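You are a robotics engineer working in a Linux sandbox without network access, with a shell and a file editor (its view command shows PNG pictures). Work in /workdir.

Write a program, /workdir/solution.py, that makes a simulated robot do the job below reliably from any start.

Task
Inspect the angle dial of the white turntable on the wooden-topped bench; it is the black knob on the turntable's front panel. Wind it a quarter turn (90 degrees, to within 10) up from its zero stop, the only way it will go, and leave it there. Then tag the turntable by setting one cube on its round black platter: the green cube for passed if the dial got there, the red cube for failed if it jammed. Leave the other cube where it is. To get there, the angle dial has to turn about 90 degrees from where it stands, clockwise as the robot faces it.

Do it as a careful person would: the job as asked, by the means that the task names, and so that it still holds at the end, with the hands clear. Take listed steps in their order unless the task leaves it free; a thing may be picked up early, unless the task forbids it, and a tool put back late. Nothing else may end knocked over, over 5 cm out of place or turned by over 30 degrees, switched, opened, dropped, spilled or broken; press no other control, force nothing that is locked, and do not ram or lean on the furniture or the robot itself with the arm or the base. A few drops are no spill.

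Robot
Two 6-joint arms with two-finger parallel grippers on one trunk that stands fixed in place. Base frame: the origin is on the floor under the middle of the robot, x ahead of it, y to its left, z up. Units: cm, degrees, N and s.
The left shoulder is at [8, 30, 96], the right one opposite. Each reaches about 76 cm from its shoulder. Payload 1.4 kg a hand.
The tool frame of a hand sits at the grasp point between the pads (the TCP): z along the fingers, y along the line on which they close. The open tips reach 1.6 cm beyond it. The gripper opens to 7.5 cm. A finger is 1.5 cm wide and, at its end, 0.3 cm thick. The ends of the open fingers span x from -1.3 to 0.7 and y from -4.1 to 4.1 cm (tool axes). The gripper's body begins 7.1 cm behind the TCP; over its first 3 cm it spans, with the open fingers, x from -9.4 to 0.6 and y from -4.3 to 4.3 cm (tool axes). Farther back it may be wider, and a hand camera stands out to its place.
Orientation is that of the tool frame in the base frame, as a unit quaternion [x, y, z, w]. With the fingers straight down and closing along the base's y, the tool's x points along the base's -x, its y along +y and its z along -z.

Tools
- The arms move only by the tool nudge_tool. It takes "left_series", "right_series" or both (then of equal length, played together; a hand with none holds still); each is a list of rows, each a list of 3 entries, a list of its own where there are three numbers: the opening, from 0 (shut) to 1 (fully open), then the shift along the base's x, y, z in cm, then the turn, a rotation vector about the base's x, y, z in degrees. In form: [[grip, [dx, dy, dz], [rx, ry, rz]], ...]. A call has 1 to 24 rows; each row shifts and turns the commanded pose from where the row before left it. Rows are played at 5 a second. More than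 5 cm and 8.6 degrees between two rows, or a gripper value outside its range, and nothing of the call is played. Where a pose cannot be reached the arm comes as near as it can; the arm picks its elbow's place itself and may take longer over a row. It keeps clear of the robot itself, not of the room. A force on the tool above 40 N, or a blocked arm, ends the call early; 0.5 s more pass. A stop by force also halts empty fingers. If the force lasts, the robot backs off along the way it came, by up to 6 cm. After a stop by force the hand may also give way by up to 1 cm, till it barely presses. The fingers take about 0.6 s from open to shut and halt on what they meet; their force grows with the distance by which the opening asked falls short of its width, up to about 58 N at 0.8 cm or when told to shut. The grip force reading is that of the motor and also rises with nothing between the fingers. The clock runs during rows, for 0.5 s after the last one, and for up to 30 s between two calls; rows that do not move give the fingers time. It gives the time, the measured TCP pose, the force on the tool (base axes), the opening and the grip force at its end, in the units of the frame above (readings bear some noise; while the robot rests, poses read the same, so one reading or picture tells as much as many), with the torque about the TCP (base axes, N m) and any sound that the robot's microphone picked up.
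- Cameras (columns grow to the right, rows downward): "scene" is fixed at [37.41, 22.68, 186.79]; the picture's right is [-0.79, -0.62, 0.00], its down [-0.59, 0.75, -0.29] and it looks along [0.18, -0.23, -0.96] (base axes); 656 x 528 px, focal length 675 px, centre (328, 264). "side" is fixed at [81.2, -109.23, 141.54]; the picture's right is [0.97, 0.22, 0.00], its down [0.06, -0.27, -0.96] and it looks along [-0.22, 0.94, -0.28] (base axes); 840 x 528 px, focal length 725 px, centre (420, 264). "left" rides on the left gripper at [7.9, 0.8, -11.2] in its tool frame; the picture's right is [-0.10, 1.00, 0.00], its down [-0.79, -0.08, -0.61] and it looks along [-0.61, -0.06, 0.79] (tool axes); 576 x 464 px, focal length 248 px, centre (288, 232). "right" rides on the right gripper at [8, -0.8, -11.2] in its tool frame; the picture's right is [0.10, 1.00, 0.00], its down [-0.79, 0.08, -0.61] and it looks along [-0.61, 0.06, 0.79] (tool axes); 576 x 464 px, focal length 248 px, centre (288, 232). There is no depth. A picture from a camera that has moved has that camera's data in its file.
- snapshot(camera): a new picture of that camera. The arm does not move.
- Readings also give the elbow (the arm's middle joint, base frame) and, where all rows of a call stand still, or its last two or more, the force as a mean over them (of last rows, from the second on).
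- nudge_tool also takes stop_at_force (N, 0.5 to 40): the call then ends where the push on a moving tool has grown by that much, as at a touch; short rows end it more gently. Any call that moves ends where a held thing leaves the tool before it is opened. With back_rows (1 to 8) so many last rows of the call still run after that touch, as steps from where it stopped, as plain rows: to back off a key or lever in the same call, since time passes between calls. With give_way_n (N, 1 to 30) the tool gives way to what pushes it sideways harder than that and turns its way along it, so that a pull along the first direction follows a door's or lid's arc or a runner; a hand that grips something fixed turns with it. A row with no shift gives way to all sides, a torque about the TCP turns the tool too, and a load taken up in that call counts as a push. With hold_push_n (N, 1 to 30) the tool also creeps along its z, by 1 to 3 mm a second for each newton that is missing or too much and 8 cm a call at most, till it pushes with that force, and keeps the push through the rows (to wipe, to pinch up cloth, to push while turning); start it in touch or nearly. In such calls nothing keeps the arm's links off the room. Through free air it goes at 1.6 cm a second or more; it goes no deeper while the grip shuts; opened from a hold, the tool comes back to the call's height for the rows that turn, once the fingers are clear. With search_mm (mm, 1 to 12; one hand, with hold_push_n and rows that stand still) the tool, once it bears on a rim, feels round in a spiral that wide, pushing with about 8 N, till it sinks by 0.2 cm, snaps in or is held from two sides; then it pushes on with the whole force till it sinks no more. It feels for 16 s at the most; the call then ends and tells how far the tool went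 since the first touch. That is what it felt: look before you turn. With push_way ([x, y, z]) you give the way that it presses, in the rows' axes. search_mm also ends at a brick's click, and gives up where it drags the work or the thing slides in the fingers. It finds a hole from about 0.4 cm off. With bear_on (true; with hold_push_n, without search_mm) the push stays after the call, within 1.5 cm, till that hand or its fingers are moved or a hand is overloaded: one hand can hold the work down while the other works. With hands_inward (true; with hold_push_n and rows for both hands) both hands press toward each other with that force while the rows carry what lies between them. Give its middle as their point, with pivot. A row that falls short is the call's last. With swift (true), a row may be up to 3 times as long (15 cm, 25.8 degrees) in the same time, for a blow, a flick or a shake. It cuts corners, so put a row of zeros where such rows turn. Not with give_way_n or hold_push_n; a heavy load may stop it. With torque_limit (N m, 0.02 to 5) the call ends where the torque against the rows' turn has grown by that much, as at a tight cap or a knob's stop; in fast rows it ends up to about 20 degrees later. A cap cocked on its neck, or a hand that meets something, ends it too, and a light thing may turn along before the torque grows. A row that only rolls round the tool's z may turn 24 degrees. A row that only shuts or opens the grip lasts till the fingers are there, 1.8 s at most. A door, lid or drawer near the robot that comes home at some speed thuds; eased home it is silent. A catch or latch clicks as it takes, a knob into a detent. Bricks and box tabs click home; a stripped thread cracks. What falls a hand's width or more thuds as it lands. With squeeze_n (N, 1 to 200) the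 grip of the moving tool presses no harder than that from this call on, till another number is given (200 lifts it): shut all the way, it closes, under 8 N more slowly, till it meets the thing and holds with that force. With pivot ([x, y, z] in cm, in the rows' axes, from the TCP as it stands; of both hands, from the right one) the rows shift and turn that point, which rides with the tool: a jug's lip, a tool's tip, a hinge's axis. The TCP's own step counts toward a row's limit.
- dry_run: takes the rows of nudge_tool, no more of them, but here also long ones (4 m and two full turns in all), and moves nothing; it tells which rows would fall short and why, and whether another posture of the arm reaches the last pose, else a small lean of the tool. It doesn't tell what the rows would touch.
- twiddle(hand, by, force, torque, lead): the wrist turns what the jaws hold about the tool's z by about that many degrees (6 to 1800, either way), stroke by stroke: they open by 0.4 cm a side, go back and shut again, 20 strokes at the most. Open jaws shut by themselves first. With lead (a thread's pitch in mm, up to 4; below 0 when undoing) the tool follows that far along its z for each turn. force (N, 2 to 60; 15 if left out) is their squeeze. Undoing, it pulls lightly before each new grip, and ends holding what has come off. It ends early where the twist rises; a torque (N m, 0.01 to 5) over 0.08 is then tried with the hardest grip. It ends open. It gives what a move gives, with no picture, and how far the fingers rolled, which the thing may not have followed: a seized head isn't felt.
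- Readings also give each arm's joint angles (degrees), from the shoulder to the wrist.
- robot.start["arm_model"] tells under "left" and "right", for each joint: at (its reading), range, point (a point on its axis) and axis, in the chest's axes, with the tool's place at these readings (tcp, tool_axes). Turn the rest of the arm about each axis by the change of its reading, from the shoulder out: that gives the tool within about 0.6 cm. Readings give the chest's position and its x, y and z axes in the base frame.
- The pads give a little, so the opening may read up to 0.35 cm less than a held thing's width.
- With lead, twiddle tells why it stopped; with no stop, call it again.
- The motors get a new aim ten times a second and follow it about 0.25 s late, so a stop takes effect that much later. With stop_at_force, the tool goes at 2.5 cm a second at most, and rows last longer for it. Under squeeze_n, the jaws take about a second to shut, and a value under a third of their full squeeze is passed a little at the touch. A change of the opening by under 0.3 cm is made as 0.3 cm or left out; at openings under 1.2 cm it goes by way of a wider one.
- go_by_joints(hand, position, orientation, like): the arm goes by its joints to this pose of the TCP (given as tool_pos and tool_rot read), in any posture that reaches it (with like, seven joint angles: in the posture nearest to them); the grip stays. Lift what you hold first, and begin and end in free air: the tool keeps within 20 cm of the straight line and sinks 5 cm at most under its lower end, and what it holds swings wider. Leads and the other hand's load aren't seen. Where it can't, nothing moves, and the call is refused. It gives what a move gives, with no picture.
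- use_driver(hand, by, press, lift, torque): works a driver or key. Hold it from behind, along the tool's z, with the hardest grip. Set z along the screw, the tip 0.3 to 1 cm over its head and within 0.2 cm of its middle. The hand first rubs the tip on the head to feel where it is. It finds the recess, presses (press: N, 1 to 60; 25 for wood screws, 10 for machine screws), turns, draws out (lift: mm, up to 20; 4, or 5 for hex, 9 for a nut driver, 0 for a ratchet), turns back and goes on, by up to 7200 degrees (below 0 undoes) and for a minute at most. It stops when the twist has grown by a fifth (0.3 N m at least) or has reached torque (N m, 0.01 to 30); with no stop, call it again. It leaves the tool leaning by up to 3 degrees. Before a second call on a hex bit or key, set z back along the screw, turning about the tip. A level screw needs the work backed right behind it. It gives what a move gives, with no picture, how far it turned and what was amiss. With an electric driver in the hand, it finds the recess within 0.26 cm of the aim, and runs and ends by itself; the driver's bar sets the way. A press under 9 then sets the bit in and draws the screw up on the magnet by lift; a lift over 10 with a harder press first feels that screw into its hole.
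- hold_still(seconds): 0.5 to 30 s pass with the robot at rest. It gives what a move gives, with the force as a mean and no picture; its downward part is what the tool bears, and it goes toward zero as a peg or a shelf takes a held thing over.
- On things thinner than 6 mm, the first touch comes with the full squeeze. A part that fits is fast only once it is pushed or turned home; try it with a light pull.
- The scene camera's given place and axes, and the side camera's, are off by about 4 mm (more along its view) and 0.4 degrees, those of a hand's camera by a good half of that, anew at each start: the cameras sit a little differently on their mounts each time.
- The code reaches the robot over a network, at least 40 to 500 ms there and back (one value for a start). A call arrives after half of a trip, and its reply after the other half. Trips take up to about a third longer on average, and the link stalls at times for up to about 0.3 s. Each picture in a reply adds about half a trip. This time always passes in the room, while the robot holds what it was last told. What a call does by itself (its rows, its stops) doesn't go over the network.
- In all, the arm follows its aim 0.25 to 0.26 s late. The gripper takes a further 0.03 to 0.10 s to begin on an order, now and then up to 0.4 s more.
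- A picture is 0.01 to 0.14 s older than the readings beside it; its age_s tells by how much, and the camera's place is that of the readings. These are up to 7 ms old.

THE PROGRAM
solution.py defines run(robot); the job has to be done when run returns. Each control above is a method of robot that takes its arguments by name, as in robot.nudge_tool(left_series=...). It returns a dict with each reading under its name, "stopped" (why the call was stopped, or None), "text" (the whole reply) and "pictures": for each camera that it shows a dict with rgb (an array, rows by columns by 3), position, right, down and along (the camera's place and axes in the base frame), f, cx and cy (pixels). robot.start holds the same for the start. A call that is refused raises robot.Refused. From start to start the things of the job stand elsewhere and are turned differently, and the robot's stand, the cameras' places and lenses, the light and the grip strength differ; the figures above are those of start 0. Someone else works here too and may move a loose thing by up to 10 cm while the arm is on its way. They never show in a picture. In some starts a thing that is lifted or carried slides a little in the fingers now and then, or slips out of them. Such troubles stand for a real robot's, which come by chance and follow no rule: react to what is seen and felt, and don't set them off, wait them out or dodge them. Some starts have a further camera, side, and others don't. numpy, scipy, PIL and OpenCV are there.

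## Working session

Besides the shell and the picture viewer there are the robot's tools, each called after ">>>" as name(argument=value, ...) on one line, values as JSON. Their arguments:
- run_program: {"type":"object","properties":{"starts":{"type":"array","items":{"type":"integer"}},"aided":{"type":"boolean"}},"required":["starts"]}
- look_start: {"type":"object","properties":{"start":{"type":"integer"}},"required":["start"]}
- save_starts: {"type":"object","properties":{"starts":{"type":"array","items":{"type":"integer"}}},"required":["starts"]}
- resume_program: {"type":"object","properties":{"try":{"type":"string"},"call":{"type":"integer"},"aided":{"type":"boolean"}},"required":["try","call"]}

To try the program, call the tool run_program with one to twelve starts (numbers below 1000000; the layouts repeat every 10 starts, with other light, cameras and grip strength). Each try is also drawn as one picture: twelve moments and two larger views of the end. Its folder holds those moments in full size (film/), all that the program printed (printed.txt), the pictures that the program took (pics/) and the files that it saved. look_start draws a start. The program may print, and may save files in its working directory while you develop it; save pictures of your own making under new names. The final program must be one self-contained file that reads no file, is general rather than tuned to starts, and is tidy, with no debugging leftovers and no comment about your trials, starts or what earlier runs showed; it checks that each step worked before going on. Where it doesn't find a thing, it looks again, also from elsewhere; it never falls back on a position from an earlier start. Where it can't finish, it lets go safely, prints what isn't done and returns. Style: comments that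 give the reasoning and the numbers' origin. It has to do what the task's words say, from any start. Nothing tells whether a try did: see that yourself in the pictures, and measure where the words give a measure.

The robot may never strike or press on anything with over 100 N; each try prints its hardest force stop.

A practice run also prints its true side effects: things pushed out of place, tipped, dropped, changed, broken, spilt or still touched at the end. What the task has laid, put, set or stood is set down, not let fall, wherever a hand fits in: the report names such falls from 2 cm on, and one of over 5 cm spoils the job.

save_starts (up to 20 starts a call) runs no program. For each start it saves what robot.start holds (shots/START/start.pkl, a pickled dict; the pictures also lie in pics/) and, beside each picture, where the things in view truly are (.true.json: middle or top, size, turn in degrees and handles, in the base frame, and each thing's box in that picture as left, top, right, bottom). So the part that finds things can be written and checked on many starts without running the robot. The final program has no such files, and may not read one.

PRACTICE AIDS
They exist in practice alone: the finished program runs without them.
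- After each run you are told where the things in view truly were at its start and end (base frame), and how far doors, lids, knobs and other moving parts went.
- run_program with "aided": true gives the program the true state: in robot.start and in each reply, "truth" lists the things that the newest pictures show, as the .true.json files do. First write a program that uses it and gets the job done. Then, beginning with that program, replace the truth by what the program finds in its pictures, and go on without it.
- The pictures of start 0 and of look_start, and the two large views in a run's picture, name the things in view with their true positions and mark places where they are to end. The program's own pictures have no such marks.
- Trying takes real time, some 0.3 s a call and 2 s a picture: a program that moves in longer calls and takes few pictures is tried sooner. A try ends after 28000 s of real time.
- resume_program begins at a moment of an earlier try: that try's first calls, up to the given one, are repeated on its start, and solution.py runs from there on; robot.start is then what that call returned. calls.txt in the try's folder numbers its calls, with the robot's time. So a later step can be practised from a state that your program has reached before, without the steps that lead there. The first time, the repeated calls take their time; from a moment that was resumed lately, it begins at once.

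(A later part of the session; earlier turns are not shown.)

View /workdir/v/a.png

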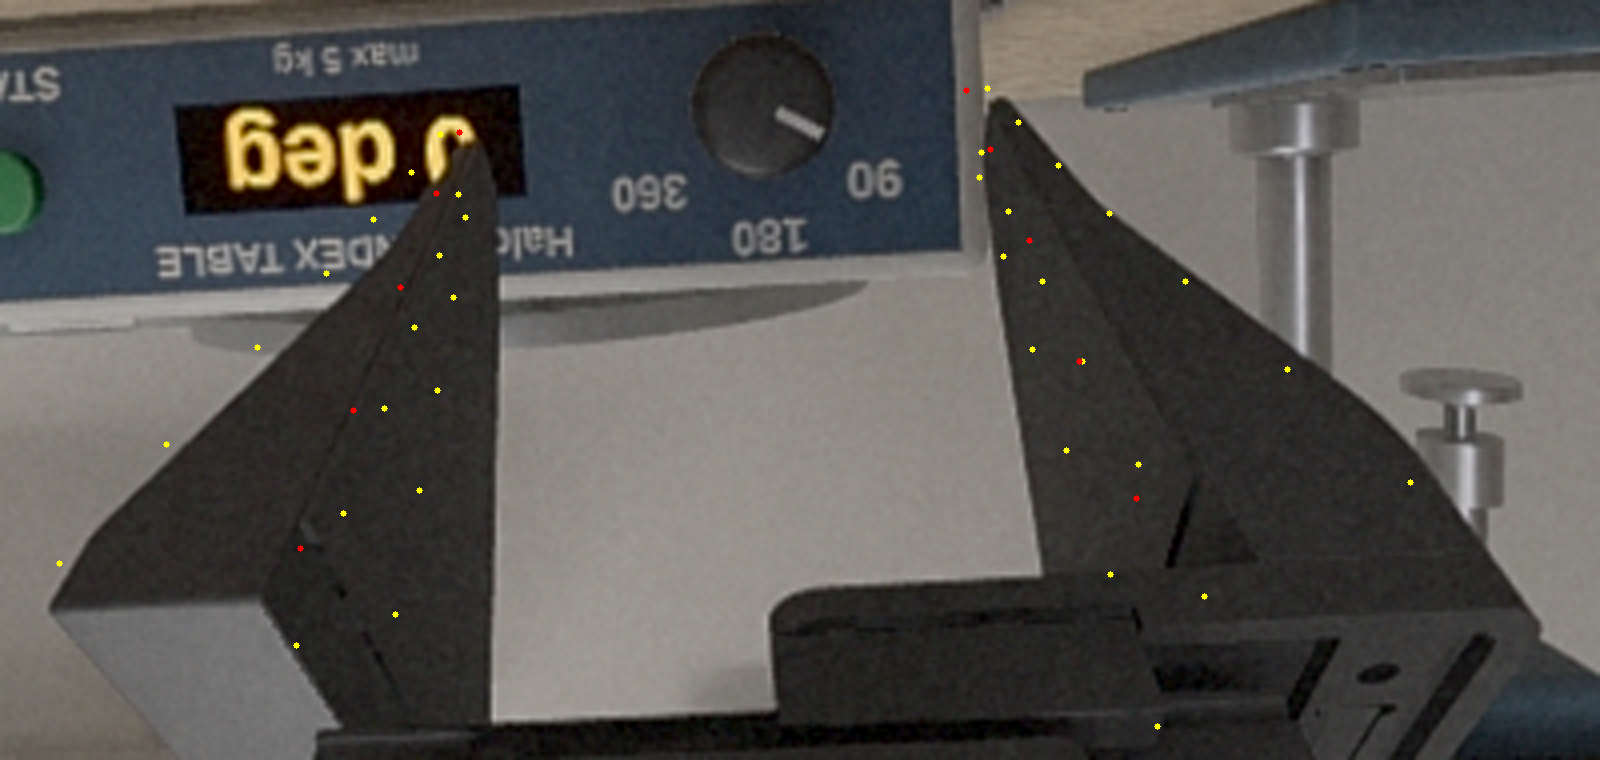

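```bash
cd /workdir && ls . dev runs v && cat dev/m0_head.py dev/m1_vision.py
```

```text
.:
dev
pics
runs
shots
solution.py
start0
util.py
v

dev:
base.py
build.sh
dbg.py
e1.py
e2.py
e3.py
lib.py
m0_head.py
m1_vision.py
m2_hand.py
m3_arm.py
panel0.py
t2.py
t3.py
t4.py
t_scene.py

runs:
002_start0
003_start0
006_start0
006_start1
007_start2
007_start3
007_start4
007_start5
007_start6

v:
a.png
b.png
"""Inspect the turntable's angle dial, then tag the turntable with a cube.

Units are cm, degrees, N and s.
"""
import itertools

import cv2
import numpy as np
from scipy import ndimage
from scipy.optimize import least_squares
from scipy.spatial.transform import Rotation

# The turntable, measured in rectified pictures. Its frame has the origin on the bench top
# under the platter's axis, x from the front panel to the back, y to the left and z up.
PLATTER_RADIUS, PLATTER_TOP = 10.8, 8.3
HOUSING = ((-13.6, 11.5), (-12.5, 12.5), (0.0, 6.8))
PANEL_X = -13.6
PANEL = ((-11.8, 11.8), (0.9, 6.3))            # the blue field: y and z
DISPLAY = ((-4.82, 2.65), (2.25, 4.62))        # the black window in it
KNOB = np.array([-15.2, 7.8, 3.1])             # middle of the knob's head
KNOB_RADIUS, KNOB_FACE_X = 1.38, -15.65
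BUTTON = np.array([-13.8, -8.7, 3.8])
EDGE_X = -20.0                                 # it is screwed down this far behind the bench's edge
CUBE = 5.0

UP = np.array([0.0, 0.0, 1.0])


class Trouble(Exception):
    """A step that did not work out."""


# ---------------------------------------------------------------- geometry

def turn(vector):
    """Rotation matrix of a rotation vector in degrees."""
    return Rotation.from_rotvec(vector, degrees=True).as_matrix()


def turn_between(start, end):
    """Rotation vector, in degrees, that takes one set of axes to another."""
    return Rotation.from_matrix(end @ start.T).as_rotvec(degrees=True)


def heading(vector):
    return float(np.degrees(np.arctan2(vector[1], vector[0])))


def wrap(angle, period=360.0):
    return (angle + period / 2) % period - period / 2


def length(vector):
    return np.linalg.norm(vector, axis=-1)


def unit(vector):
    return vector / (length(vector)[..., None] + 1e-12)


class Pose:
    """A frame: its origin p and its axes, the columns of R."""

    def __init__(self, p=(0, 0, 0), R=np.eye(3)):
        self.p, self.R = np.array(p, float), np.array(R, float)

    def __matmul__(self, other):
        return Pose(self.p + self.R @ other.p, self.R @ other.R)

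    def inverse(self):
        return Pose(-self.R.T @ self.p, self.R.T)

    def out(self, points):
        """Points of this frame, given in the frame that it stands in."""
        return np.asarray(points, float) @ self.R.T + self.p

    def into(self, points):
        return (np.asarray(points, float) - self.p) @ self.R

    def shifted(self, shift):
        return Pose(self.p + shift, self.R)

    def nudged(self, step):
        """Shifted by step[:3] and turned about its own origin by step[3:]."""
        return Pose(self.p + step[:3], turn(step[3:]) @ self.R)

    def step_to(self, other):
        return np.r_[other.p - self.p, turn_between(self.R, other.R)]


def upright(p, yaw):
    return Pose(p, turn(yaw * UP))


def hand_axes(yaw, pitch):
    """Tool axes for level jaws whose fingers point along yaw and dip by pitch."""
    return turn(yaw * UP) @ turn([0, 90.0 + pitch, 0])


# ---------------------------------------------------------------- pictures

class View:
    """A picture with its camera. The pose's axes are the picture's right, down and along."""

    def __init__(self, picture):
        self.rgb = np.asarray(picture["rgb"], np.float32)
        axes = np.column_stack([picture[k] for k in ("right", "down", "along")])
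        self.pose = Pose(picture["position"], Rotation.from_matrix(axes).as_matrix())
        self.f = picture["f"]
        self.centre = np.array([picture["cx"], picture["cy"]]) - 0.5   # as an array index
        self.shape = self.rgb.shape[:2]
        self.grey = self.rgb.mean(axis=2)
        # Ratios of colours hardly change with light and shade; the 6 calms the grain in black.
        self.logs = np.log(cv2.GaussianBlur(self.rgb, (0, 0), 0.8) + 6.0)

    def project(self, points, pose=None):
        local = (pose or self.pose).into(points)
        return self.centre + self.f * local[..., :2] / np.maximum(local[..., 2:], 0.5)

    def ray(self, pixel):
        return self.pose.R @ unit(np.r_[(np.asarray(pixel) - self.centre) / self.f, 1.0])

    def at_height(self, pixel, z):
        ray = self.ray(pixel)
        return self.pose.p + ray * (z - self.pose.p[2]) / ray[2]

    def holds(self, pixels, border=1.0):
        return np.all((pixels >= border) & (pixels <= np.array(self.shape[::-1]) - 1 - border), axis=-1)

    def outline(self, points, pose=None):
        """Mask of the convex body with these corners."""
        pixels = np.clip(self.project(points, pose), -4000, 4000)
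        mask = np.zeros(self.shape, np.uint8)
        cv2.fillConvexPoly(mask, cv2.convexHull(np.int32(np.round(pixels * 16))), 1, shift=4)
        return mask > 0

    def colour(self, name):
        """An image that is above 0 on this paint, and linear in the channels so that edges stay put.

        The cubes have about 1.7 (green) and 3 (red) times as much of their own colour as of any
        other, the panel 1.6 times as much blue as red. The wood, the reddest thing besides, has
        up to 1.4. The factors lie in between, and the 3 keeps the grain of black things out.
        """
        red, green, blue = cv2.GaussianBlur(self.rgb, (0, 0), 0.7).transpose(2, 0, 1)
        return {"red": red - 1.7 * green, "green": green - 1.15 * np.maximum(red, blue),
                "blue": blue - 1.25 * red}[name] - 3.0


def sample(image, pixels, order=1):
    return ndimage.map_coordinates(image, [pixels[..., 1], pixels[..., 0]], order=order, mode="nearest")


def find_edges(view, image, pose, points, tangents, outward, reach, least):
    """Seek, across each model edge, the steepest rise of the image in the outward direction.

    Gives the pixels found, the edges' normals in the picture, and which rise by at least `least`.
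    """
    pixels = view.project(points, pose)
    normals = unit(view.project(points + 0.01 * tangents, pose) - pixels)[:, ::-1] * [1, -1]
    normals *= np.sign(np.sum((view.project(points + 0.01 * outward, pose) - pixels) * normals, axis=1))[:, None]
    offsets = np.arange(-reach - 1.0, reach + 1.01, 0.25)
    probes = pixels[:, None] + offsets[None, :, None] * normals[:, None]
    sideways = normals[:, None, ::-1] * [1, -1]
    profile = sum(sample(image, probes + k * sideways) for k in (-1, 0, 1)) / 3
    rise = ndimage.gaussian_filter1d(profile[:, 8:] - profile[:, :-8], 2.0, axis=1)   # over 2 pixels
    best = rise.argmax(axis=1)
    found = pixels + offsets[4:-4][best][:, None] * normals
    good = (rise.max(axis=1) > least) & (best > 0) & (best < rise.shape[1] - 1) & view.holds(found, 2)
    return found, normals, good


def fit_edges(view, pose_of, guess, spread, edges_of, reaches):
    """Move the camera until the model's edges lie on the picture's.

    pose_of(x) is the camera in the model's frame, and x stays near the guess within `spread`.
    edges_of(pose) lists (image, least rise, points, tangents, outward directions).
    Gives x and, for each entry of that list, the share of its points that lie on an edge.
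    """
    x = guess = np.array(guess, float)
    for reach in reaches:
        pose = pose_of(x)
        groups = edges_of(pose)
        hits = [find_edges(view, image, pose, *edge, reach, least) for image, least, *edge in groups]
        found, normals, good = (np.concatenate(part) for part in zip(*hits))
        points = np.concatenate([group[2] for group in groups])
        if good.sum() < 12:
            return x, np.zeros(len(groups))

        def misses(x):
            return np.sum((view.project(points, pose_of(x)) - found) * normals, axis=1)

        # Cauchy weights let hidden or mistaken edge points drop out.
        for scale in np.array([1.0, 0.6, 0.35, 0.25]) * reach:
            weight = good / np.sqrt(1 + (misses(x) / scale) ** 2)
            x = least_squares(lambda x: np.r_[weight * misses(x), (x - guess) / spread], x, max_nfev=4).x
    on_edge = np.split(good & (abs(misses(x)) < 1.2), np.cumsum([len(group[2]) for group in groups])[:-1])
    return x, np.array([part.mean() if len(part) else 0.0 for part in on_edge])


def circle(centre, radius, first, second, count):
    """Points, tangents and outward directions of a circle in the plane of two axes."""
    angles = np.linspace(0, 2 * np.pi, count, endpoint=False)[:, None]
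    outward = np.cos(angles) * first + np.sin(angles) * second
    return centre + radius * outward, np.cos(angles) * second - np.sin(angles) * first, outward


def plan_grid(frame, xs, ys, z):
    x, y = np.meshgrid(xs, ys, indexing="ij")
    return frame.out(np.stack([x, y, np.full_like(x, z)], axis=-1))


# ---------------------------------------------------------------- the turntable from afar

def find_turntable(view, work_height):
    """The turntable's frame from a picture taken from above, or None."""
    # On any level plane the platter shows as a dark circle with a light surround. Its size there
    # tells its height: radii of 9 to 13 cm cover about 17 cm above and below the plane.
    cell = 0.5
    xs, ys = np.arange(-40.0, 120.0, cell), np.arange(-110.0, 110.0, cell)
    grid = plan_grid(Pose(), xs, ys, work_height)
    pixels = view.project(grid)
    shade = view.logs.mean(axis=2)
    plan = np.where(view.holds(pixels), sample(shade, pixels), np.nan)
    ring = circle(0, 1, np.array([1, 0]), np.array([0, 1]), 36)[2]
    best = (0.0, None, None)
    for radius in np.arange(9.0, 13.1, 0.5):
        score = 0
        for way in ring:
            outside, inside = (np.roll(plan, -np.rint(way * r / cell).astype(int), (0, 1))
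                               for r in (radius + 0.5, radius - 0.7))
            score = score + np.nan_to_num(np.clip(outside - inside, -0.8, 0.8)) / len(ring)
        peak = np.unravel_index(score.argmax(), score.shape)
        if score[peak] > best[0]:
            best = (score[peak], grid[peak], radius)
    score, middle, radius = best
    if score < 0.35:
        return None
    middle = view.pose.p + (middle - view.pose.p) * PLATTER_RADIUS / radius
    rim = circle(np.zeros(3), PLATTER_RADIUS, *np.eye(3)[:2], 120)
    # Capping the brightness keeps the edge of the platter's shadow from passing for its rim.
    black = np.median(view.grey[view.outline(middle + 0.9 * rim[0])])
    capped = np.minimum(cv2.medianBlur(view.grey, 3), 2.0 * black)
    middle, share = fit_edges(view, lambda x: view.pose.shifted(-x), middle, 10.0,
                              lambda pose: [(capped, 0.2 * black, *rim)], (7, 4, 3, 2))
    if share[0] < 0.45:
        return None

    # The housing's edges run two ways, at right angles: the commonest edge direction around the
    # platter gives the yaw but for quarter turns, and the dark knob tells the front.
    steps = np.arange(-19.0, 19.0, 0.15)
    around = plan_grid(Pose(middle - PLATTER_TOP * UP), steps, steps, HOUSING[2][1])
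    pixels = view.project(around)
    dx, dy = (ndimage.gaussian_filter(sample(shade, pixels), 1.5, order=o) for o in ((1, 0), (0, 1)))
    clear = view.holds(pixels, 6) & (length(around[..., :2] - middle[:2]) > PLATTER_RADIUS + 1.8)
    votes = np.histogram(np.degrees(np.arctan2(dy, dx))[clear] % 90, 360, (0, 90),
                         weights=np.minimum(np.hypot(dx, dy), 0.08)[clear] ** 2)[0]
    yaw = (ndimage.gaussian_filter1d(votes, 6, mode="wrap").argmax() + 0.5) / 4
    head = circle(KNOB, 0.7, *np.eye(3)[1:], 8)[0]
    frames = [upright(middle - PLATTER_TOP * UP, yaw + k * 90) for k in range(4)]
    frames = [frame for frame in frames if frame.R[:, 0] @ middle > 0]     # the robot is at its front
    return min(frames, key=lambda frame: sample(shade, view.project(frame.out(head))).mean())


# ---------------------------------------------------------------- cubes

CORNERS = np.array(list(itertools.product((-0.5, 0.5), repeat=3)))


def cube_edges(image, camera):
    """The outline of a cube for a camera in the cube's frame, in the form that fit_edges takes."""
    half = CUBE / 2
    faces = [sign * axis for axis in np.eye(3) for sign in (1, -1)]
    points, tangents, outward = [], [], []
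    for seen, hidden in itertools.product(faces, faces):
        if seen @ hidden == 0 and camera.p @ seen > half >= camera.p @ hidden:
            tangent, middle = np.cross(seen, hidden), (seen + hidden) * (half - 0.07)   # rounded edges
            count = 1 + int(16 * length(np.cross(tangent, unit(camera.p - middle))))
            along = ((np.arange(count)[:, None] + 0.5) / count - 0.5) * 0.84 * CUBE
            points.append(middle + along * tangent)
            tangents.append(np.tile(tangent, (len(along), 1)))
            outward.append(np.tile(seen + hidden, (len(along), 1)))
    return [(image, 4.0, *map(np.concatenate, (points, tangents, outward)))]


def patches(mask, least):
    count, labels, stats, centres = cv2.connectedComponentsWithStats(mask.astype(np.uint8))
    return [(labels == k, centres[k]) for k in range(1, count) if stats[k, cv2.CC_STAT_AREA] >= least]


def share_of(part, whole):
    return (part & whole).sum() / max(whole.sum(), 1)


def support_height(table, point):
    """Height of what a cube with its middle over this point stands on."""
    x, y, _ = table.into(point)
    if np.hypot(x, y) < PLATTER_RADIUS:
        return table.p[2] + PLATTER_TOP
    if HOUSING[0][0] < x < HOUSING[0][1] and HOUSING[1][0] < y < HOUSING[1][1]:
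        return table.p[2] + HOUSING[2][1]
    return table.p[2]


def find_cube(view, table, colour):
    """The pose of the cube of this colour, standing flat on the bench or the turntable, or None."""
    paint = view.colour(colour)
    best = (0.0, None)
    for patch, pixel in patches(paint > 0, 60):
        for level in table.p[2] + np.array([0.0, HOUSING[2][1], PLATTER_TOP]):
            middle = view.at_height(pixel, level + CUBE / 2)
            size = patch.sum() * (length(middle - view.pose.p) / view.f / CUBE) ** 2
            if (abs(support_height(table, middle) - level) > 0.1 or not 0.4 < size < 3.0
                    or table.into(middle)[0] < EDGE_X - 1 or (middle - view.pose.p) @ view.ray(pixel) < 0):
                continue
            for yaw in (0, 30, 60):
                # The height is left a little free, so that the outline's size does not bend the yaw.
                x, share = fit_edges(view, lambda x: upright(x[:3], x[3]).inverse() @ view.pose, [*middle, yaw],
                                     np.array([3.0, 3.0, 1.0, 30.0]), lambda pose: cube_edges(-paint, pose),
                                     (7, 4, 3, 2))
                outline = view.outline(upright(x[:3], x[3]).out(CORNERS * CUBE))
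                # Shaded faces may miss the colour, but none of it may lie outside the outline.
                if (share[0] > max(best[0], 0.6) and share_of(outline, patch) > 0.93
                        and share_of(patch, outline) > 0.5 and abs(x[2] - middle[2]) < 5):
                    best = (share[0], upright(view.at_height(view.project(x[:3]), middle[2]), x[3]))
    return best[1]
```

```bash
cd /workdir && cat dev/m2_hand.py dev/m3_arm.py
```

```text
# ---------------------------------------------------------------- the panel from close by

def rectangle(x, spans, step):
    """Points, tangents and outward directions along the sides of a rectangle on the panel."""
    sides = []
    for across, along in ((1, 2), (2, 1)):
        low, high = spans[along - 1]
        for edge, sign in zip(spans[across - 1], (-1, 1)):
            for value in np.arange(low + 0.35, high - 0.3, step):
                point = np.array([x, 0.0, 0.0])
                point[[across, along]] = edge, value
                sides.append((point, np.eye(3)[along], sign * np.eye(3)[across]))
    return [np.array(part) for part in zip(*sides)]


def locate_by_panel(view, camera):
    """The camera's true pose in the turntable's frame, given a guess at it; None if unsure."""
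    corners = np.array([(PANEL_X, y, z) for y in PANEL[0] for z in PANEL[1]])
    expected = view.outline(corners, camera)
    blue = cv2.morphologyEx(np.uint8(view.colour("blue") > -3.0), cv2.MORPH_OPEN, np.ones((3, 3), np.uint8))
    if expected.sum() < 1500:
        return None

    # The hand may be 6 degrees and 2 cm from where it is read, which is up to 60 pixels. So first
    # slide the expected field over the blue in the picture, then fit its edges.
    slide = 60
    left, top, width, height = cv2.boundingRect(np.uint8(expected))
    padded = np.pad(np.float32(blue), slide)[top:top + height + 2 * slide, left:left + width + 2 * slide]
    match = cv2.matchTemplate(padded, np.float32(expected[top:top + height, left:left + width]), cv2.TM_CCORR)
    shift = np.array(cv2.minMaxLoc(match)[3]) - slide
    middle = view.project(corners.mean(axis=0), camera)
    seen, due = (camera.R @ view.pose.R.T @ view.ray(pixel) for pixel in (middle + shift, middle))
    guess = np.r_[np.zeros(3), np.degrees(np.cross(seen, due))]

    # The blue pieces there, joined and filled, give edges that the lettering cannot confuse.
    near = view.outline(corners, camera.nudged(guess))
    pieces = [piece for piece, _ in patches(blue, 100) if share_of(near, piece) > 0.5]
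    if not pieces:
        return None
    field = np.zeros(view.shape, np.float32)
    cv2.fillConvexPoly(field, cv2.convexHull(cv2.findNonZero(np.uint8(np.any(pieces, axis=0)))), 1.0)
    border, window = rectangle(PANEL_X, PANEL, 0.4), rectangle(PANEL_X, DISPLAY, 0.4)
    spread = np.array([2.0, 2.0, 2.0, 5.0, 5.0, 5.0])
    x, _ = fit_edges(view, camera.nudged, guess, spread, lambda pose: [(-field, 0.3, *border)], (24, 12, 6))

    # The field ends at the white housing, the black window and the knob at the blue.
    red, blueness = view.rgb[..., 0], view.rgb[..., 2] - view.rgb[..., 0]

    def edges(pose):
        return [(red, 6.0, *border), (blueness, 5.0, *window), (blueness, 4.0, *knob_outline(pose))]

    x, share = fit_edges(view, camera.nudged, x, spread, edges, (4, 2.5, 2))
    return camera.nudged(x) if share[0] > 0.3 and share[1] > 0.4 and share[2] > 0.2 else None


def knob_outline(camera):
    """The outline of the knob's head: a ring of 1.0 cm radius with a round rim about it."""
    rim = 0.38
    points, tangents, outward = circle(KNOB, KNOB_RADIUS - rim, *np.eye(3)[1:], 30)
    normals = unit(np.cross(tangents, points - camera.p))
    normals *= np.sign(np.sum(normals * outward, axis=1))[:, None]
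    return points + rim * normals, tangents, normals


def read_pointer(view, camera):
    """The knob's white mark in degrees clockwise from the top, or None if it is not plain to see."""
    cell = 0.03
    right, up = np.meshgrid(*[np.arange(-1.35, 1.35, cell)] * 2)
    points = np.stack([np.full_like(up, KNOB_FACE_X), KNOB[1] - right, KNOB[2] + up], axis=-1)
    face = sample(view.grey, view.project(points, camera), order=3)
    inside = np.hypot(right, up) < 1.25
    black, white = np.median(face[inside]), np.percentile(face[inside], 98.5)
    if white < 1.45 * black + 5:
        return None
    marks = [mark for mark, _ in patches(inside & (face > (black + white) / 2), 0.1 / cell ** 2)]
    for mark in sorted(marks, key=lambda mark: -face[mark].mean()):
        spots = np.column_stack([up[mark], right[mark]])
        weights = face[mark] - (black + white) / 2
        middle = np.average(spots, axis=0, weights=weights)
        spreads, axes = np.linalg.eigh(np.cov(spots.T, aweights=weights))
        # The mark runs from 0.3 to 1.2 cm out and is 0.2 cm wide. Where it lies and how it lies
        # are two readings of its angle; a glint on the rim lies across the radius and fails this.
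        where, how = heading(middle), heading(axes[:, 1])
        gap = wrap(how - where, 180.0)
        if 0.5 < length(middle) < 1.0 and spreads[1] > 4 * spreads[0] and abs(gap) < 14:
            return where + 0.6 * gap
    return None


# ---------------------------------------------------------------- room and clearance

class Block:
    """An upright box, with its plan rounded out by a radius (so also a cylinder)."""

    def __init__(self, frame, xs, ys, zs, radius=0.0):
        spans = np.array([xs, ys, zs], float)
        self.frame = Pose(frame.out(spans.mean(axis=1)), frame.R)
        self.half, self.radius = (spans[:, 1] - spans[:, 0]) / 2, radius

    def distance(self, points):
        over = abs(self.frame.into(points)) - self.half
        x, y, z = over[..., 0], over[..., 1], over[..., 2]
        plan = np.hypot(np.maximum(x, 0), np.maximum(y, 0)) + np.minimum(np.maximum(x, y), 0) - self.radius
        return np.hypot(np.maximum(plan, 0), np.maximum(z, 0)) + np.minimum(np.maximum(plan, z), 0)


def cube_block(cube):
    return Block(cube, *[(-CUBE / 2, CUBE / 2)] * 3)


def fixed_blocks(table):
    """The bench and the turntable. No work lies left of it or behind it, where tall things stand."""
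    return [Block(table, (EDGE_X, 80), (-200, 200), (-100, 0)),
            Block(table, *HOUSING),
            Block(table, (0, 0), (0, 0), (0, PLATTER_TOP), PLATTER_RADIUS + 0.2),
            Block(table, (KNOB_FACE_X, PANEL_X), *[(c - KNOB_RADIUS, c + KNOB_RADIUS) for c in KNOB[1:]]),
            Block(table, (-14.2, PANEL_X), *[(c - 1.0, c + 1.0) for c in BUTTON[1:]]),
            Block(table, (-12, 80), (22, 200), (0, 80)),
            Block(table, (16, 80), (-200, 200), (0, 80))]


def hand_balls(width, camera_y):
    """Balls (x, y, z, radius in the tool's frame) that cover a hand opened to this width.

    The sizes are from the gripper's description and from side views of it.
    """
    balls = []
    # Each finger is a wedge: z, how far it reaches toward -x there, and how thick it is.
    for z, back, thick in ((1.6, -0.9, 0.3), (0.6, -1.7, 0.5), (-0.5, -2.6, 0.75), (-1.6, -3.6, 1.05),
                           (-2.9, -4.8, 1.45), (-4.3, -6.4, 1.9), (-5.7, -9.6, 2.3)):
        for x, side in itertools.product((0.65, back / 2, back), (-1, 1)):
            balls.append((x, side * (width / 2 + thick), z, 0.0))
    for x, y in itertools.product((0.6, -4.5, -9.6), (-4.8, -2.4, 0, 2.4, 4.8)):
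        balls += [(x, y, -6.5, 0.0), (x, y, -9.0, 0.0)]
    balls += [(-4.45, 0, z, 3.0) for z in (-11, -14, -17)]
    balls += [(x, camera_y, -12.3, 0.7) for x in (0, 2, 4, 6)] + [(8.4, camera_y, -12.1, 1.6)]
    return np.array(balls)


def stack(poses):
    return np.array([pose.p for pose in poses]), np.array([pose.R for pose in poses])


def line(start, end, step=1.5, twist=4.0):
    """Poses along the straight way, without the first."""
    whole = start.step_to(end)
    count = int(np.ceil(max(length(whole[:3]) / step, length(whole[3:]) / twist, 1e-6)))
    return [start.nudged(whole * (k + 1) / count) for k in range(count)]


class Chain:
    """The kinematics of one arm, for many poses at once.

    Its joints are: the swing about the upright axis, three bends in that plane, the wrist's
    swing out of it, and the roll.
    """

    def __init__(self, model, chest):
        points, axes = np.array(model["point"]), np.array(model["axis"])
        self.foot = chest + [*points[0, :2], points[1, 2]]
        self.out = length(points[1, :2] - points[0, :2])
        upper, fore = points[3] - points[1], points[4] - points[3]
        wrist = points[5] + axes[5] * ((points[6] - points[5]) @ axes[5])
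        self.links = np.array([length(upper), length(fore), length(wrist - points[4])])
        self.tool = np.array(model["tool_axes"]) @ (model["tcp"] - wrist)
        self.straight = model["at"][3] - np.degrees(np.arccos(unit(upper) @ unit(fore)))
        ranges = np.array(model["range"])[[0, 1, 3, 4, 5, 6]]
        ranges[0] = np.sort(ranges[0] * axes[0, 2])
        ranges[2, 0] = self.straight
        ranges[4] -= 90.0                     # it reads 90 with the hand in the arm's plane
        self.ranges = ranges

    def joints(self, p, R):
        wrist = p - R @ self.tool - self.foot
        swing = np.arctan2(wrist[:, 1], wrist[:, 0])
        rest = Rotation.from_rotvec(-swing[:, None] * UP).as_matrix() @ R
        last = np.arctan2(rest[:, 0, 2], rest[:, 2, 2])
        out = np.hypot(wrist[:, 0], wrist[:, 1]) - self.out - self.links[2] * np.sin(last)
        up = wrist[:, 2] - self.links[2] * np.cos(last)
        a, b = self.links[:2]
        cosine = (out ** 2 + up ** 2 - a * a - b * b) / (2 * a * b)
        bend = np.arccos(np.clip(cosine, -1, 1))
        shoulder = np.arctan2(out, up) - np.arctan2(b * np.sin(bend), a + b * np.cos(bend))
        bend -= np.maximum(cosine - 1, 0)     # out of reach shows as an elbow beyond straight
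        q = np.degrees(np.column_stack([swing, shoulder, bend, last - shoulder - bend,
                                        -np.arcsin(np.clip(rest[:, 1, 2], -1, 1)),
                                        np.arctan2(rest[:, 1, 0], rest[:, 1, 1])]))
        return wrap(q + [0, 0, self.straight, -self.straight, 0, 0])

    def slack(self, q):
        """Degrees left to the nearest end of a joint's range, or to a straight elbow."""
        return np.minimum(q - self.ranges[:, 0], self.ranges[:, 1] - q).min(axis=-1)

    def place(self, q):
        """The tool's place and axes, and the shoulder, elbow, wrist bend and wrist swing."""
        swing = np.radians(q[:, 0])
        ahead = np.column_stack([np.cos(swing), np.sin(swing), 0 * swing])
        leans = np.cumsum(q[:, 1:4], axis=1) - [0, self.straight, 0]
        knots = [self.foot + self.out * ahead]
        for link, lean in zip(self.links, np.radians(leans.T)[..., None]):
            knots.append(knots[-1] + link * (np.sin(lean) * ahead + np.cos(lean) * UP))
        R = (Rotation.from_euler("ZYX", np.column_stack([q[:, 0], leans[:, 2], q[:, 4]]), degrees=True)
             * Rotation.from_rotvec(q[:, 5:] * UP, degrees=True)).as_matrix()
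        return knots[-1] + R @ self.tool, R, knots

    def balls(self, q, hand):
        """Middles (pose, ball, 3) and radii of balls that cover the hand and the arm."""
        p, R, (shoulder, elbow, bend, wrist) = self.place(q)
        links = [(shoulder + elbow) / 2, elbow, (2 * elbow + bend) / 3, (elbow + 2 * bend) / 3, bend, wrist]
        middles = np.concatenate([p[:, None] + hand[:, :3] @ R.transpose(0, 2, 1), np.stack(links, axis=1)], axis=1)
        return middles, np.r_[hand[:, 3], 4.5, 6.0, 4.5, 4.5, 4.5, 4.5]

    def clearance(self, q, hand, blocks):
        middles, radii = self.balls(q, hand)
        return np.min([(block.distance(middles) - radii).min(axis=1) for block in blocks], axis=0)


# ---------------------------------------------------------------- moving an arm

JAW_GAP = 7.5
ROOM = 4.0      # clearance on free ways: the hand may be 2 cm and 6 degrees from where it is read


class Arm:
    """One arm. Its poses are true ones: the reading plus what the hand's camera found it to be off."""

    def __init__(self, robot, side):
        self.robot, self.side = robot, side
        self.chain = Chain(robot.start["arm_model"][side], np.array(robot.start["chest position"]))
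        self.take(robot.start)
        self.aim = self.read
        self.error = np.zeros(6)
        self.grip = 1.0
        self.mount = self.read.inverse() @ View(robot.start["pictures"][side]).pose
        self.home = self.q

    def take(self, reply):
        self.reply = reply
        self.read = Pose(self.reading("tool_pos"), Rotation.from_quat(self.reading("tool_rot")).as_matrix())

    def reading(self, name):
        return np.array(self.reply[f"{self.side}_{name}"])

    @property
    def pose(self):
        return self.read.nudged(self.error)

    @property
    def q(self):
        return self.chain.joints(*stack([self.pose]))[0]

    def hand(self, width=None):
        return hand_balls(self.grip * JAW_GAP if width is None else width, self.mount.p[1])

    def blocks(self):
        """This arm as an obstacle for the other one."""
        middles, radii = self.chain.balls(self.q[None], self.hand()[::5])
        return [Block(Pose(p), (0, 0), (0, 0), (-r - 1, r + 1), r + 1) for p, r in zip(middles[0], radii)]

    def look(self):
        return View(self.robot.snapshot(camera=self.side)["pictures"][self.side])

    def found_at(self, pose):
        self.error = self.read.step_to(pose)

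    def play(self, aims, **options):
        """Send the aims as rows. Gives why the arm stopped early, or None."""
        for first in range(0, len(aims), 24):
            part = aims[first:first + 24]
            steps = [a.step_to(b) for a, b in zip([self.aim] + part, part)]
            rows = [[self.grip, step[:3].tolist(), step[3:].tolist()] for step in steps]
            self.take(self.robot.nudge_tool(**{f"{self.side}_series": rows}, **options))
            if self.reply["stopped"]:
                self.aim = self.read
                return self.reply["stopped"]
            self.aim = part[-1]
        return None

    def follow(self, poses, keep_lead=True, **options):
        """Go through true poses.

        The soft joints rest some millimetres short of their aim. On a short way that lead stays
        as it is; over a long one it means nothing any more and is faded out.
        """
        lead = self.read.step_to(self.aim)
        shares = np.ones(len(poses)) if keep_lead else np.linspace(1, 0, len(poses) + 1)[1:]
        return self.play([pose.nudged(-self.error).nudged(share * lead) for pose, share in zip(poses, shares)],
                         **options)

    def move(self, goal, step=1.5, twist=4.0, **options):
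        return self.follow(line(self.pose, goal, step, twist), **options)

    def settle(self, goal, within=0.15):
        """Go to the goal and add what the arm falls short to its aim, a few times at most."""
        for _ in range(3):
            short = self.pose.step_to(goal)
            if length(short[:3]) < within and length(short[3:]) < 1.5:
                break
            stopped = self.move(goal, 0.8, 3.0)
            if stopped:
                return stopped
        return None

    def jaws(self, width, rows=1, **options):
        self.grip = float(np.clip(width / JAW_GAP, 0, 1))
        self.play([self.aim] * rows, **options)
        return float(self.reading("gripper_width"))

    def route(self, goal, blocks, hand):
        """Joint angles along a clear way to the goal's: straight, or by the best of many detours."""
        start = self.q
        chance = np.random.default_rng(0)
        shares = np.linspace(0, 1, 16)[:, None]
        ends = self.chain.clearance(np.array([start, goal]), hand, blocks)
        best = (-np.inf, None)
        for spread in [0] + [8] * 40 + [16] * 60 + [30] * 100:
            via = start + chance.uniform(0.1, 0.9) * (goal - start) + spread * chance.normal(size=6)
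            q = np.vstack([start + shares * (via - start), via + shares[1:] * (goal - via)])
            if spread and self.chain.slack(via) < 10:
                continue
            # Near its ends a way can be no clearer than they are.
            gone = np.r_[0, np.cumsum(length(np.diff(q, axis=0)))]
            due = np.minimum(ROOM, np.minimum(ends[0] + 0.03 * gone, ends[1] + 0.03 * (gone[-1] - gone)))
            lack = np.max(due - self.chain.clearance(q, hand, blocks))
            worth = -gone[-1] - 200 * max(lack - 0.1, 0)
            if worth > best[0] and lack < ROOM / 2:
                best = (worth, q)
            if lack < 0.1 and spread == 0:
                break
        return best[1]

    def travel(self, goal, blocks, pace=1.0, hand=None):
        """Go a long way through free air, to a pose or to joint angles."""
        if isinstance(goal, Pose):
            goal = self.chain.joints(*stack([goal]))[0]
        q = self.route(goal, blocks, self.hand() if hand is None else hand)
        if q is None:
            raise Trouble(f"no clear way for the {self.side} arm")
        # Rows of 3 cm and 6 degrees at most, shorter at both ends so that the arm does not jerk.
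        p, R, _ = self.chain.place(q)
        twists = np.degrees(Rotation.from_matrix(R[1:] @ R[:-1].transpose(0, 2, 1)).magnitude())
        gone = np.r_[0, np.cumsum(np.maximum(length(np.diff(p, axis=0)) / 3.0, twists / 6.0) + 1e-6)] / pace
        rows = np.minimum(1.0, np.minimum(*np.array([[1], [-1]]) * np.arange(int(gone[-1]) + 3)
                                          + [[1], [int(gone[-1]) + 3]]) / 3)
        marks = np.cumsum(rows) / rows.sum() * gone[-1]
        p, R, _ = self.chain.place(np.column_stack([np.interp(marks, gone, joint) for joint in q.T]))
        stopped = self.follow([Pose(*pose) for pose in zip(p, R)], keep_lead=False)
        if stopped:
            raise Trouble(f"the {self.side} arm was stopped on its way: {stopped}")
```

```bash
cd /workdir && cat util.py dev/lib.py dev/dbg.py dev/e2.py dev/e3.py dev/t_scene.py dev/build.sh
```

```text
import pickle, json, numpy as np, glob, os
from PIL import Image
def load(i): return pickle.load(open(f'/workdir/shots/{i}/start.pkl','rb'))
def truth(i):
    out={}
    for f in sorted(glob.glob(f'/workdir/shots/{i}/pics/*.true.json')):
        for t in json.load(open(f))['things']:
            k=t['name']+str(t.get('centre',t.get('top')))
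            out.setdefault(k,t)
    return list(out.values())
def sheet(ims,cols,path,scale=1):
    w=max(i.shape[1] for i in ims);h=max(i.shape[0] for i in ims)
    rows=(len(ims)+cols-1)//cols
    S=np.zeros((rows*h,cols*w,3),np.uint8)
    for k,i in enumerate(ims):
        S[k//cols*h:k//cols*h+i.shape[0],k%cols*w:k%cols*w+i.shape[1]]=i
    im=Image.fromarray(S)
    if scale!=1: im=im.resize((int(im.width*scale),int(im.height*scale)),Image.LANCZOS)
    im.save(path)
def snaps(run):
    d=sorted(glob.glob(f'/workdir/runs/{run}*'))[0] if not os.path.isdir(run) else run
    return [pickle.load(open(f,'rb')) for f in sorted(glob.glob(d+'/**/snap_*.pkl',recursive=True))]
def bright(im,g=0.7): return np.clip(255*(im/255.)**g,0,255).astype(np.uint8)
import cv2
from scipy.spatial.transform import Rotation as Rot
def proj(c,P):
    d=np.asarray(P,float)-c['position']; z=d@c['along']
    return np.stack([c['cx']+c['f']*(d@c['right'])/z,c['cy']+c['f']*(d@c['down'])/z],-1)
def rect(c,O,U,V,u0,u1,v0,v1,s=30,g=0.55,grid=1):
    u,v=np.meshgrid(np.arange(u0,u1,1/s),np.arange(v0,v1,1/s))
    P=O+u[...,None]*U+v[...,None]*V
    m=proj(c,P).astype(np.float32)-0.5
    im=cv2.remap(bright(c['rgb'],g),m[...,0],m[...,1],cv2.INTER_CUBIC)
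    if grid:
        o=im.copy()
        for a in range(int(np.ceil(u0)),int(u1)+1,grid):
            x=int((a-u0)*s); cv2.line(o,(x,0),(x,im.shape[0]),(255,255,0) if a%5==0 else (0,255,255),1)
        for a in range(int(np.ceil(v0)),int(v1)+1,grid):
            y=int((a-v0)*s); cv2.line(o,(0,y),(im.shape[1],y),(255,255,0) if a%5==0 else (0,255,255),1)
        im=cv2.addWeighted(im,0.75,o,0.25,0)
        for a in range(int(np.ceil(u0)),int(u1)+1):
            if a%5==0: cv2.putText(im,str(a),(int((a-u0)*s),12),0,0.45,(255,0,0))
        for a in range(int(np.ceil(v0)),int(v1)+1):
            if a%5==0: cv2.putText(im,str(a),(0,int((a-v0)*s)),0,0.45,(255,0,0))
    return im
def tframe(i):
    T={t['name']:t for t in truth(i%10)}
    X=np.array(T['angle dial']['axis']);X/=np.linalg.norm(X)
    O=np.array(T['turntable top']['top']);O[2]=90
    return O,np.column_stack([X,np.cross([0,0,1],X),[0,0,1]])
import sys,time,glob,pickle; sys.path.insert(0,'/workdir')
from util import load,truth,tframe,json,sheet,bright,snaps,rect
for f in sorted(glob.glob('/workdir/dev/m[0-9]_*.py')): exec(open(f).read())
np.set_printoptions(precision=2,suppress=True,linewidth=200)
class Fake:
    def __init__(s,i): s.start=load(i)

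import pickle
np.set_printoptions(precision=2,suppress=True,linewidth=250)
_n=[0]; LAST={}
def spy(robot):
    """log every snapshot"""
    class R:
        def __init__(s): s.start=robot.start; s.Refused=robot.Refused
        def __getattr__(s,k):
            f=getattr(robot,k)
            def g(**kw):
                r=f(**kw)
                if 'truth' in r: LAST['truth']=r['truth']
                if 't' in r: LAST['r']={k:v for k,v in r.items() if k not in('pictures','text','truth')}
                if r.get('stopped'): print('   [stopped]',r['stopped'])
                extra=[k for k in r if 'sound' in k or 'heard' in k]
                if extra: print('   [sound]',[(k,r[k]) for k in extra])
                if k=='snapshot':
                    c=kw['camera']; d=dict(r['pictures'][c]); d.update(cam=c,truth=r.get('truth'),read=LAST.get('r'))
                    pickle.dump(d,open(f'snap_{_n[0]:03d}.pkl','wb')); _n[0]+=1
                return r
            return g
    return R()
def dial_now():
    return [t['now'] for t in LAST.get('truth',[]) if t['name']=='angle dial']
def print(*a,**k):
    import builtins
    with open('log.txt','a') as f: builtins.print(*a,**k,file=f)

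def stand_blocks(chest):
    return [Block(Pose(chest), (-7, 16), (-42, 42), (-14, -7)), Block(Pose(chest), (-4, -4), (0, 0), (-7, 120), 3.0)]

def dial_pose(table, roll, back=0.0, tilt=20.0, contact=(-0.4, 0, 0.65)):
    R = turn([roll, 0, 0]) @ hand_axes(0, tilt)
    return table @ Pose(KNOB - R @ contact - back * R[:, 2], R)
SQ=10
def run(robot):
    robot=spy(robot)
    chest=np.array(robot.start['chest position'])
    table=find_turntable(View(robot.start['pictures']['scene']),chest[2])
    arms=[Arm(robot,s) for s in('left','right')]
    P=[dial_pose(table,r,b) for b in(0,3) for r in(-25,0,25)]+[dial_pose(table,0,9,30)]
    arm=max(arms,key=lambda a:a.chain.slack(a.chain.joints(*stack(P))).min()-(0 if a.side=='left' else 5))
    other=arms[1] if arm is arms[0] else arms[0]
    blocks=fixed_blocks(table)+stand_blocks(chest)+other.blocks()+[Block(table,(-20,20),(-80,-14),(0,9))]
    def look(tag,goal):
        v=arm.look(); cam=locate_by_panel(v,table.inverse()@v.pose if tag=='first' else table.inverse()@arm.pose@arm.mount)
        ptr=None
        if cam is not None: arm.found_at(table@cam@arm.mount.inverse()); ptr=read_pointer(v,cam)
        e=goal.inverse()@arm.pose
        print(tag,'t',arm.reply['t'],'LOST' if cam is None else '',arm.error,'off',e.p,'ptr',ptr and round(ptr+60,1),dial_now(),'F',arm.reading('ft_force'),'Tx %.2f'%(arm.reading('ft_torque')@table.R[:,0]),arm.reading('gripper_width'),arm.reading('finger_force'))
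    g=dial_pose(table,0,9,30); arm.travel(g,blocks); look('first',g)
    arm.grip=4.2/7.5
    g=dial_pose(table,-22.5,3); arm.move(g); look('pre',g)
    for stroke in range(2):
        g=dial_pose(table,-22.5); 
        if stroke: arm.follow([dial_pose(table,r) for r in np.linspace(22.5,-22.5,8)[1:]])
        else: arm.move(g,0.8)
        arm.settle(g); look('in',g); 
        arm.settle(g)
        arm.jaws(0,squeeze_n=SQ); look('shut',g)
        for r0 in(-22.5,-7.5,7.5):
            arm.follow([dial_pose(table,r) for r in np.linspace(r0,r0+15,5)[1:]]); g=dial_pose(table,r0+15); look('turn',g)
        arm.jaws(4.2); look('open',g)
    g=dial_pose(table,0,4); arm.move(g); look('out',g)
import sys,time; sys.path.insert(0,'/workdir')
from util import load,truth,tframe,json
exec(open('/workdir/dev/m0_head.py').read()+open('/workdir/dev/m1_vision.py').read())
np.set_printoptions(precision=2,suppress=True)
E=[];C={'green':[],'red':[]}
for i in map(int,sys.argv[1:]) if len(sys.argv)>1 else range(60):
    s=load(i); v=View(s['pictures']['scene']); t0=time.time()
    T=find_turntable(v,96.); t1=time.time(); O,R=tframe(i)
    if T is None: print(i,'NO TABLE'); continue
    E.append([*(T.p-O),wrap(heading(T.R[:,0])-heading(R[:,0]))])
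    cubes=[t for t in truth(i%10) if t['name']=='cube']; cubes.sort(key=lambda t:-(np.array(t['centre'])-O)@R[:,1])
    for col,t in zip(('green','red'),cubes):
        c=find_cube(v,T,col)
        if c is None: print(i,col,'NONE'); continue
        C[col].append([*(T.into(c.p)-(t['centre']-O)@R)[:2],wrap(heading(c.R[:,0])-t['yaw'],90)])
        if abs(C[col][-1][2])>3 or length(np.array(C[col][-1][:2]))>.5: print(i,col,np.array(C[col][-1]))
print('time',time.time()-t1)
for A in (E,C['green'],C['red']):
    A=np.array(A);print(len(A),A.mean(0),A.std(0),abs(A).max(0))
#!/bin/bash
cd /workdir/dev; cat m0_head.py m1_vision.py m2_hand.py m3_arm.py "$@" > ../solution.py
```

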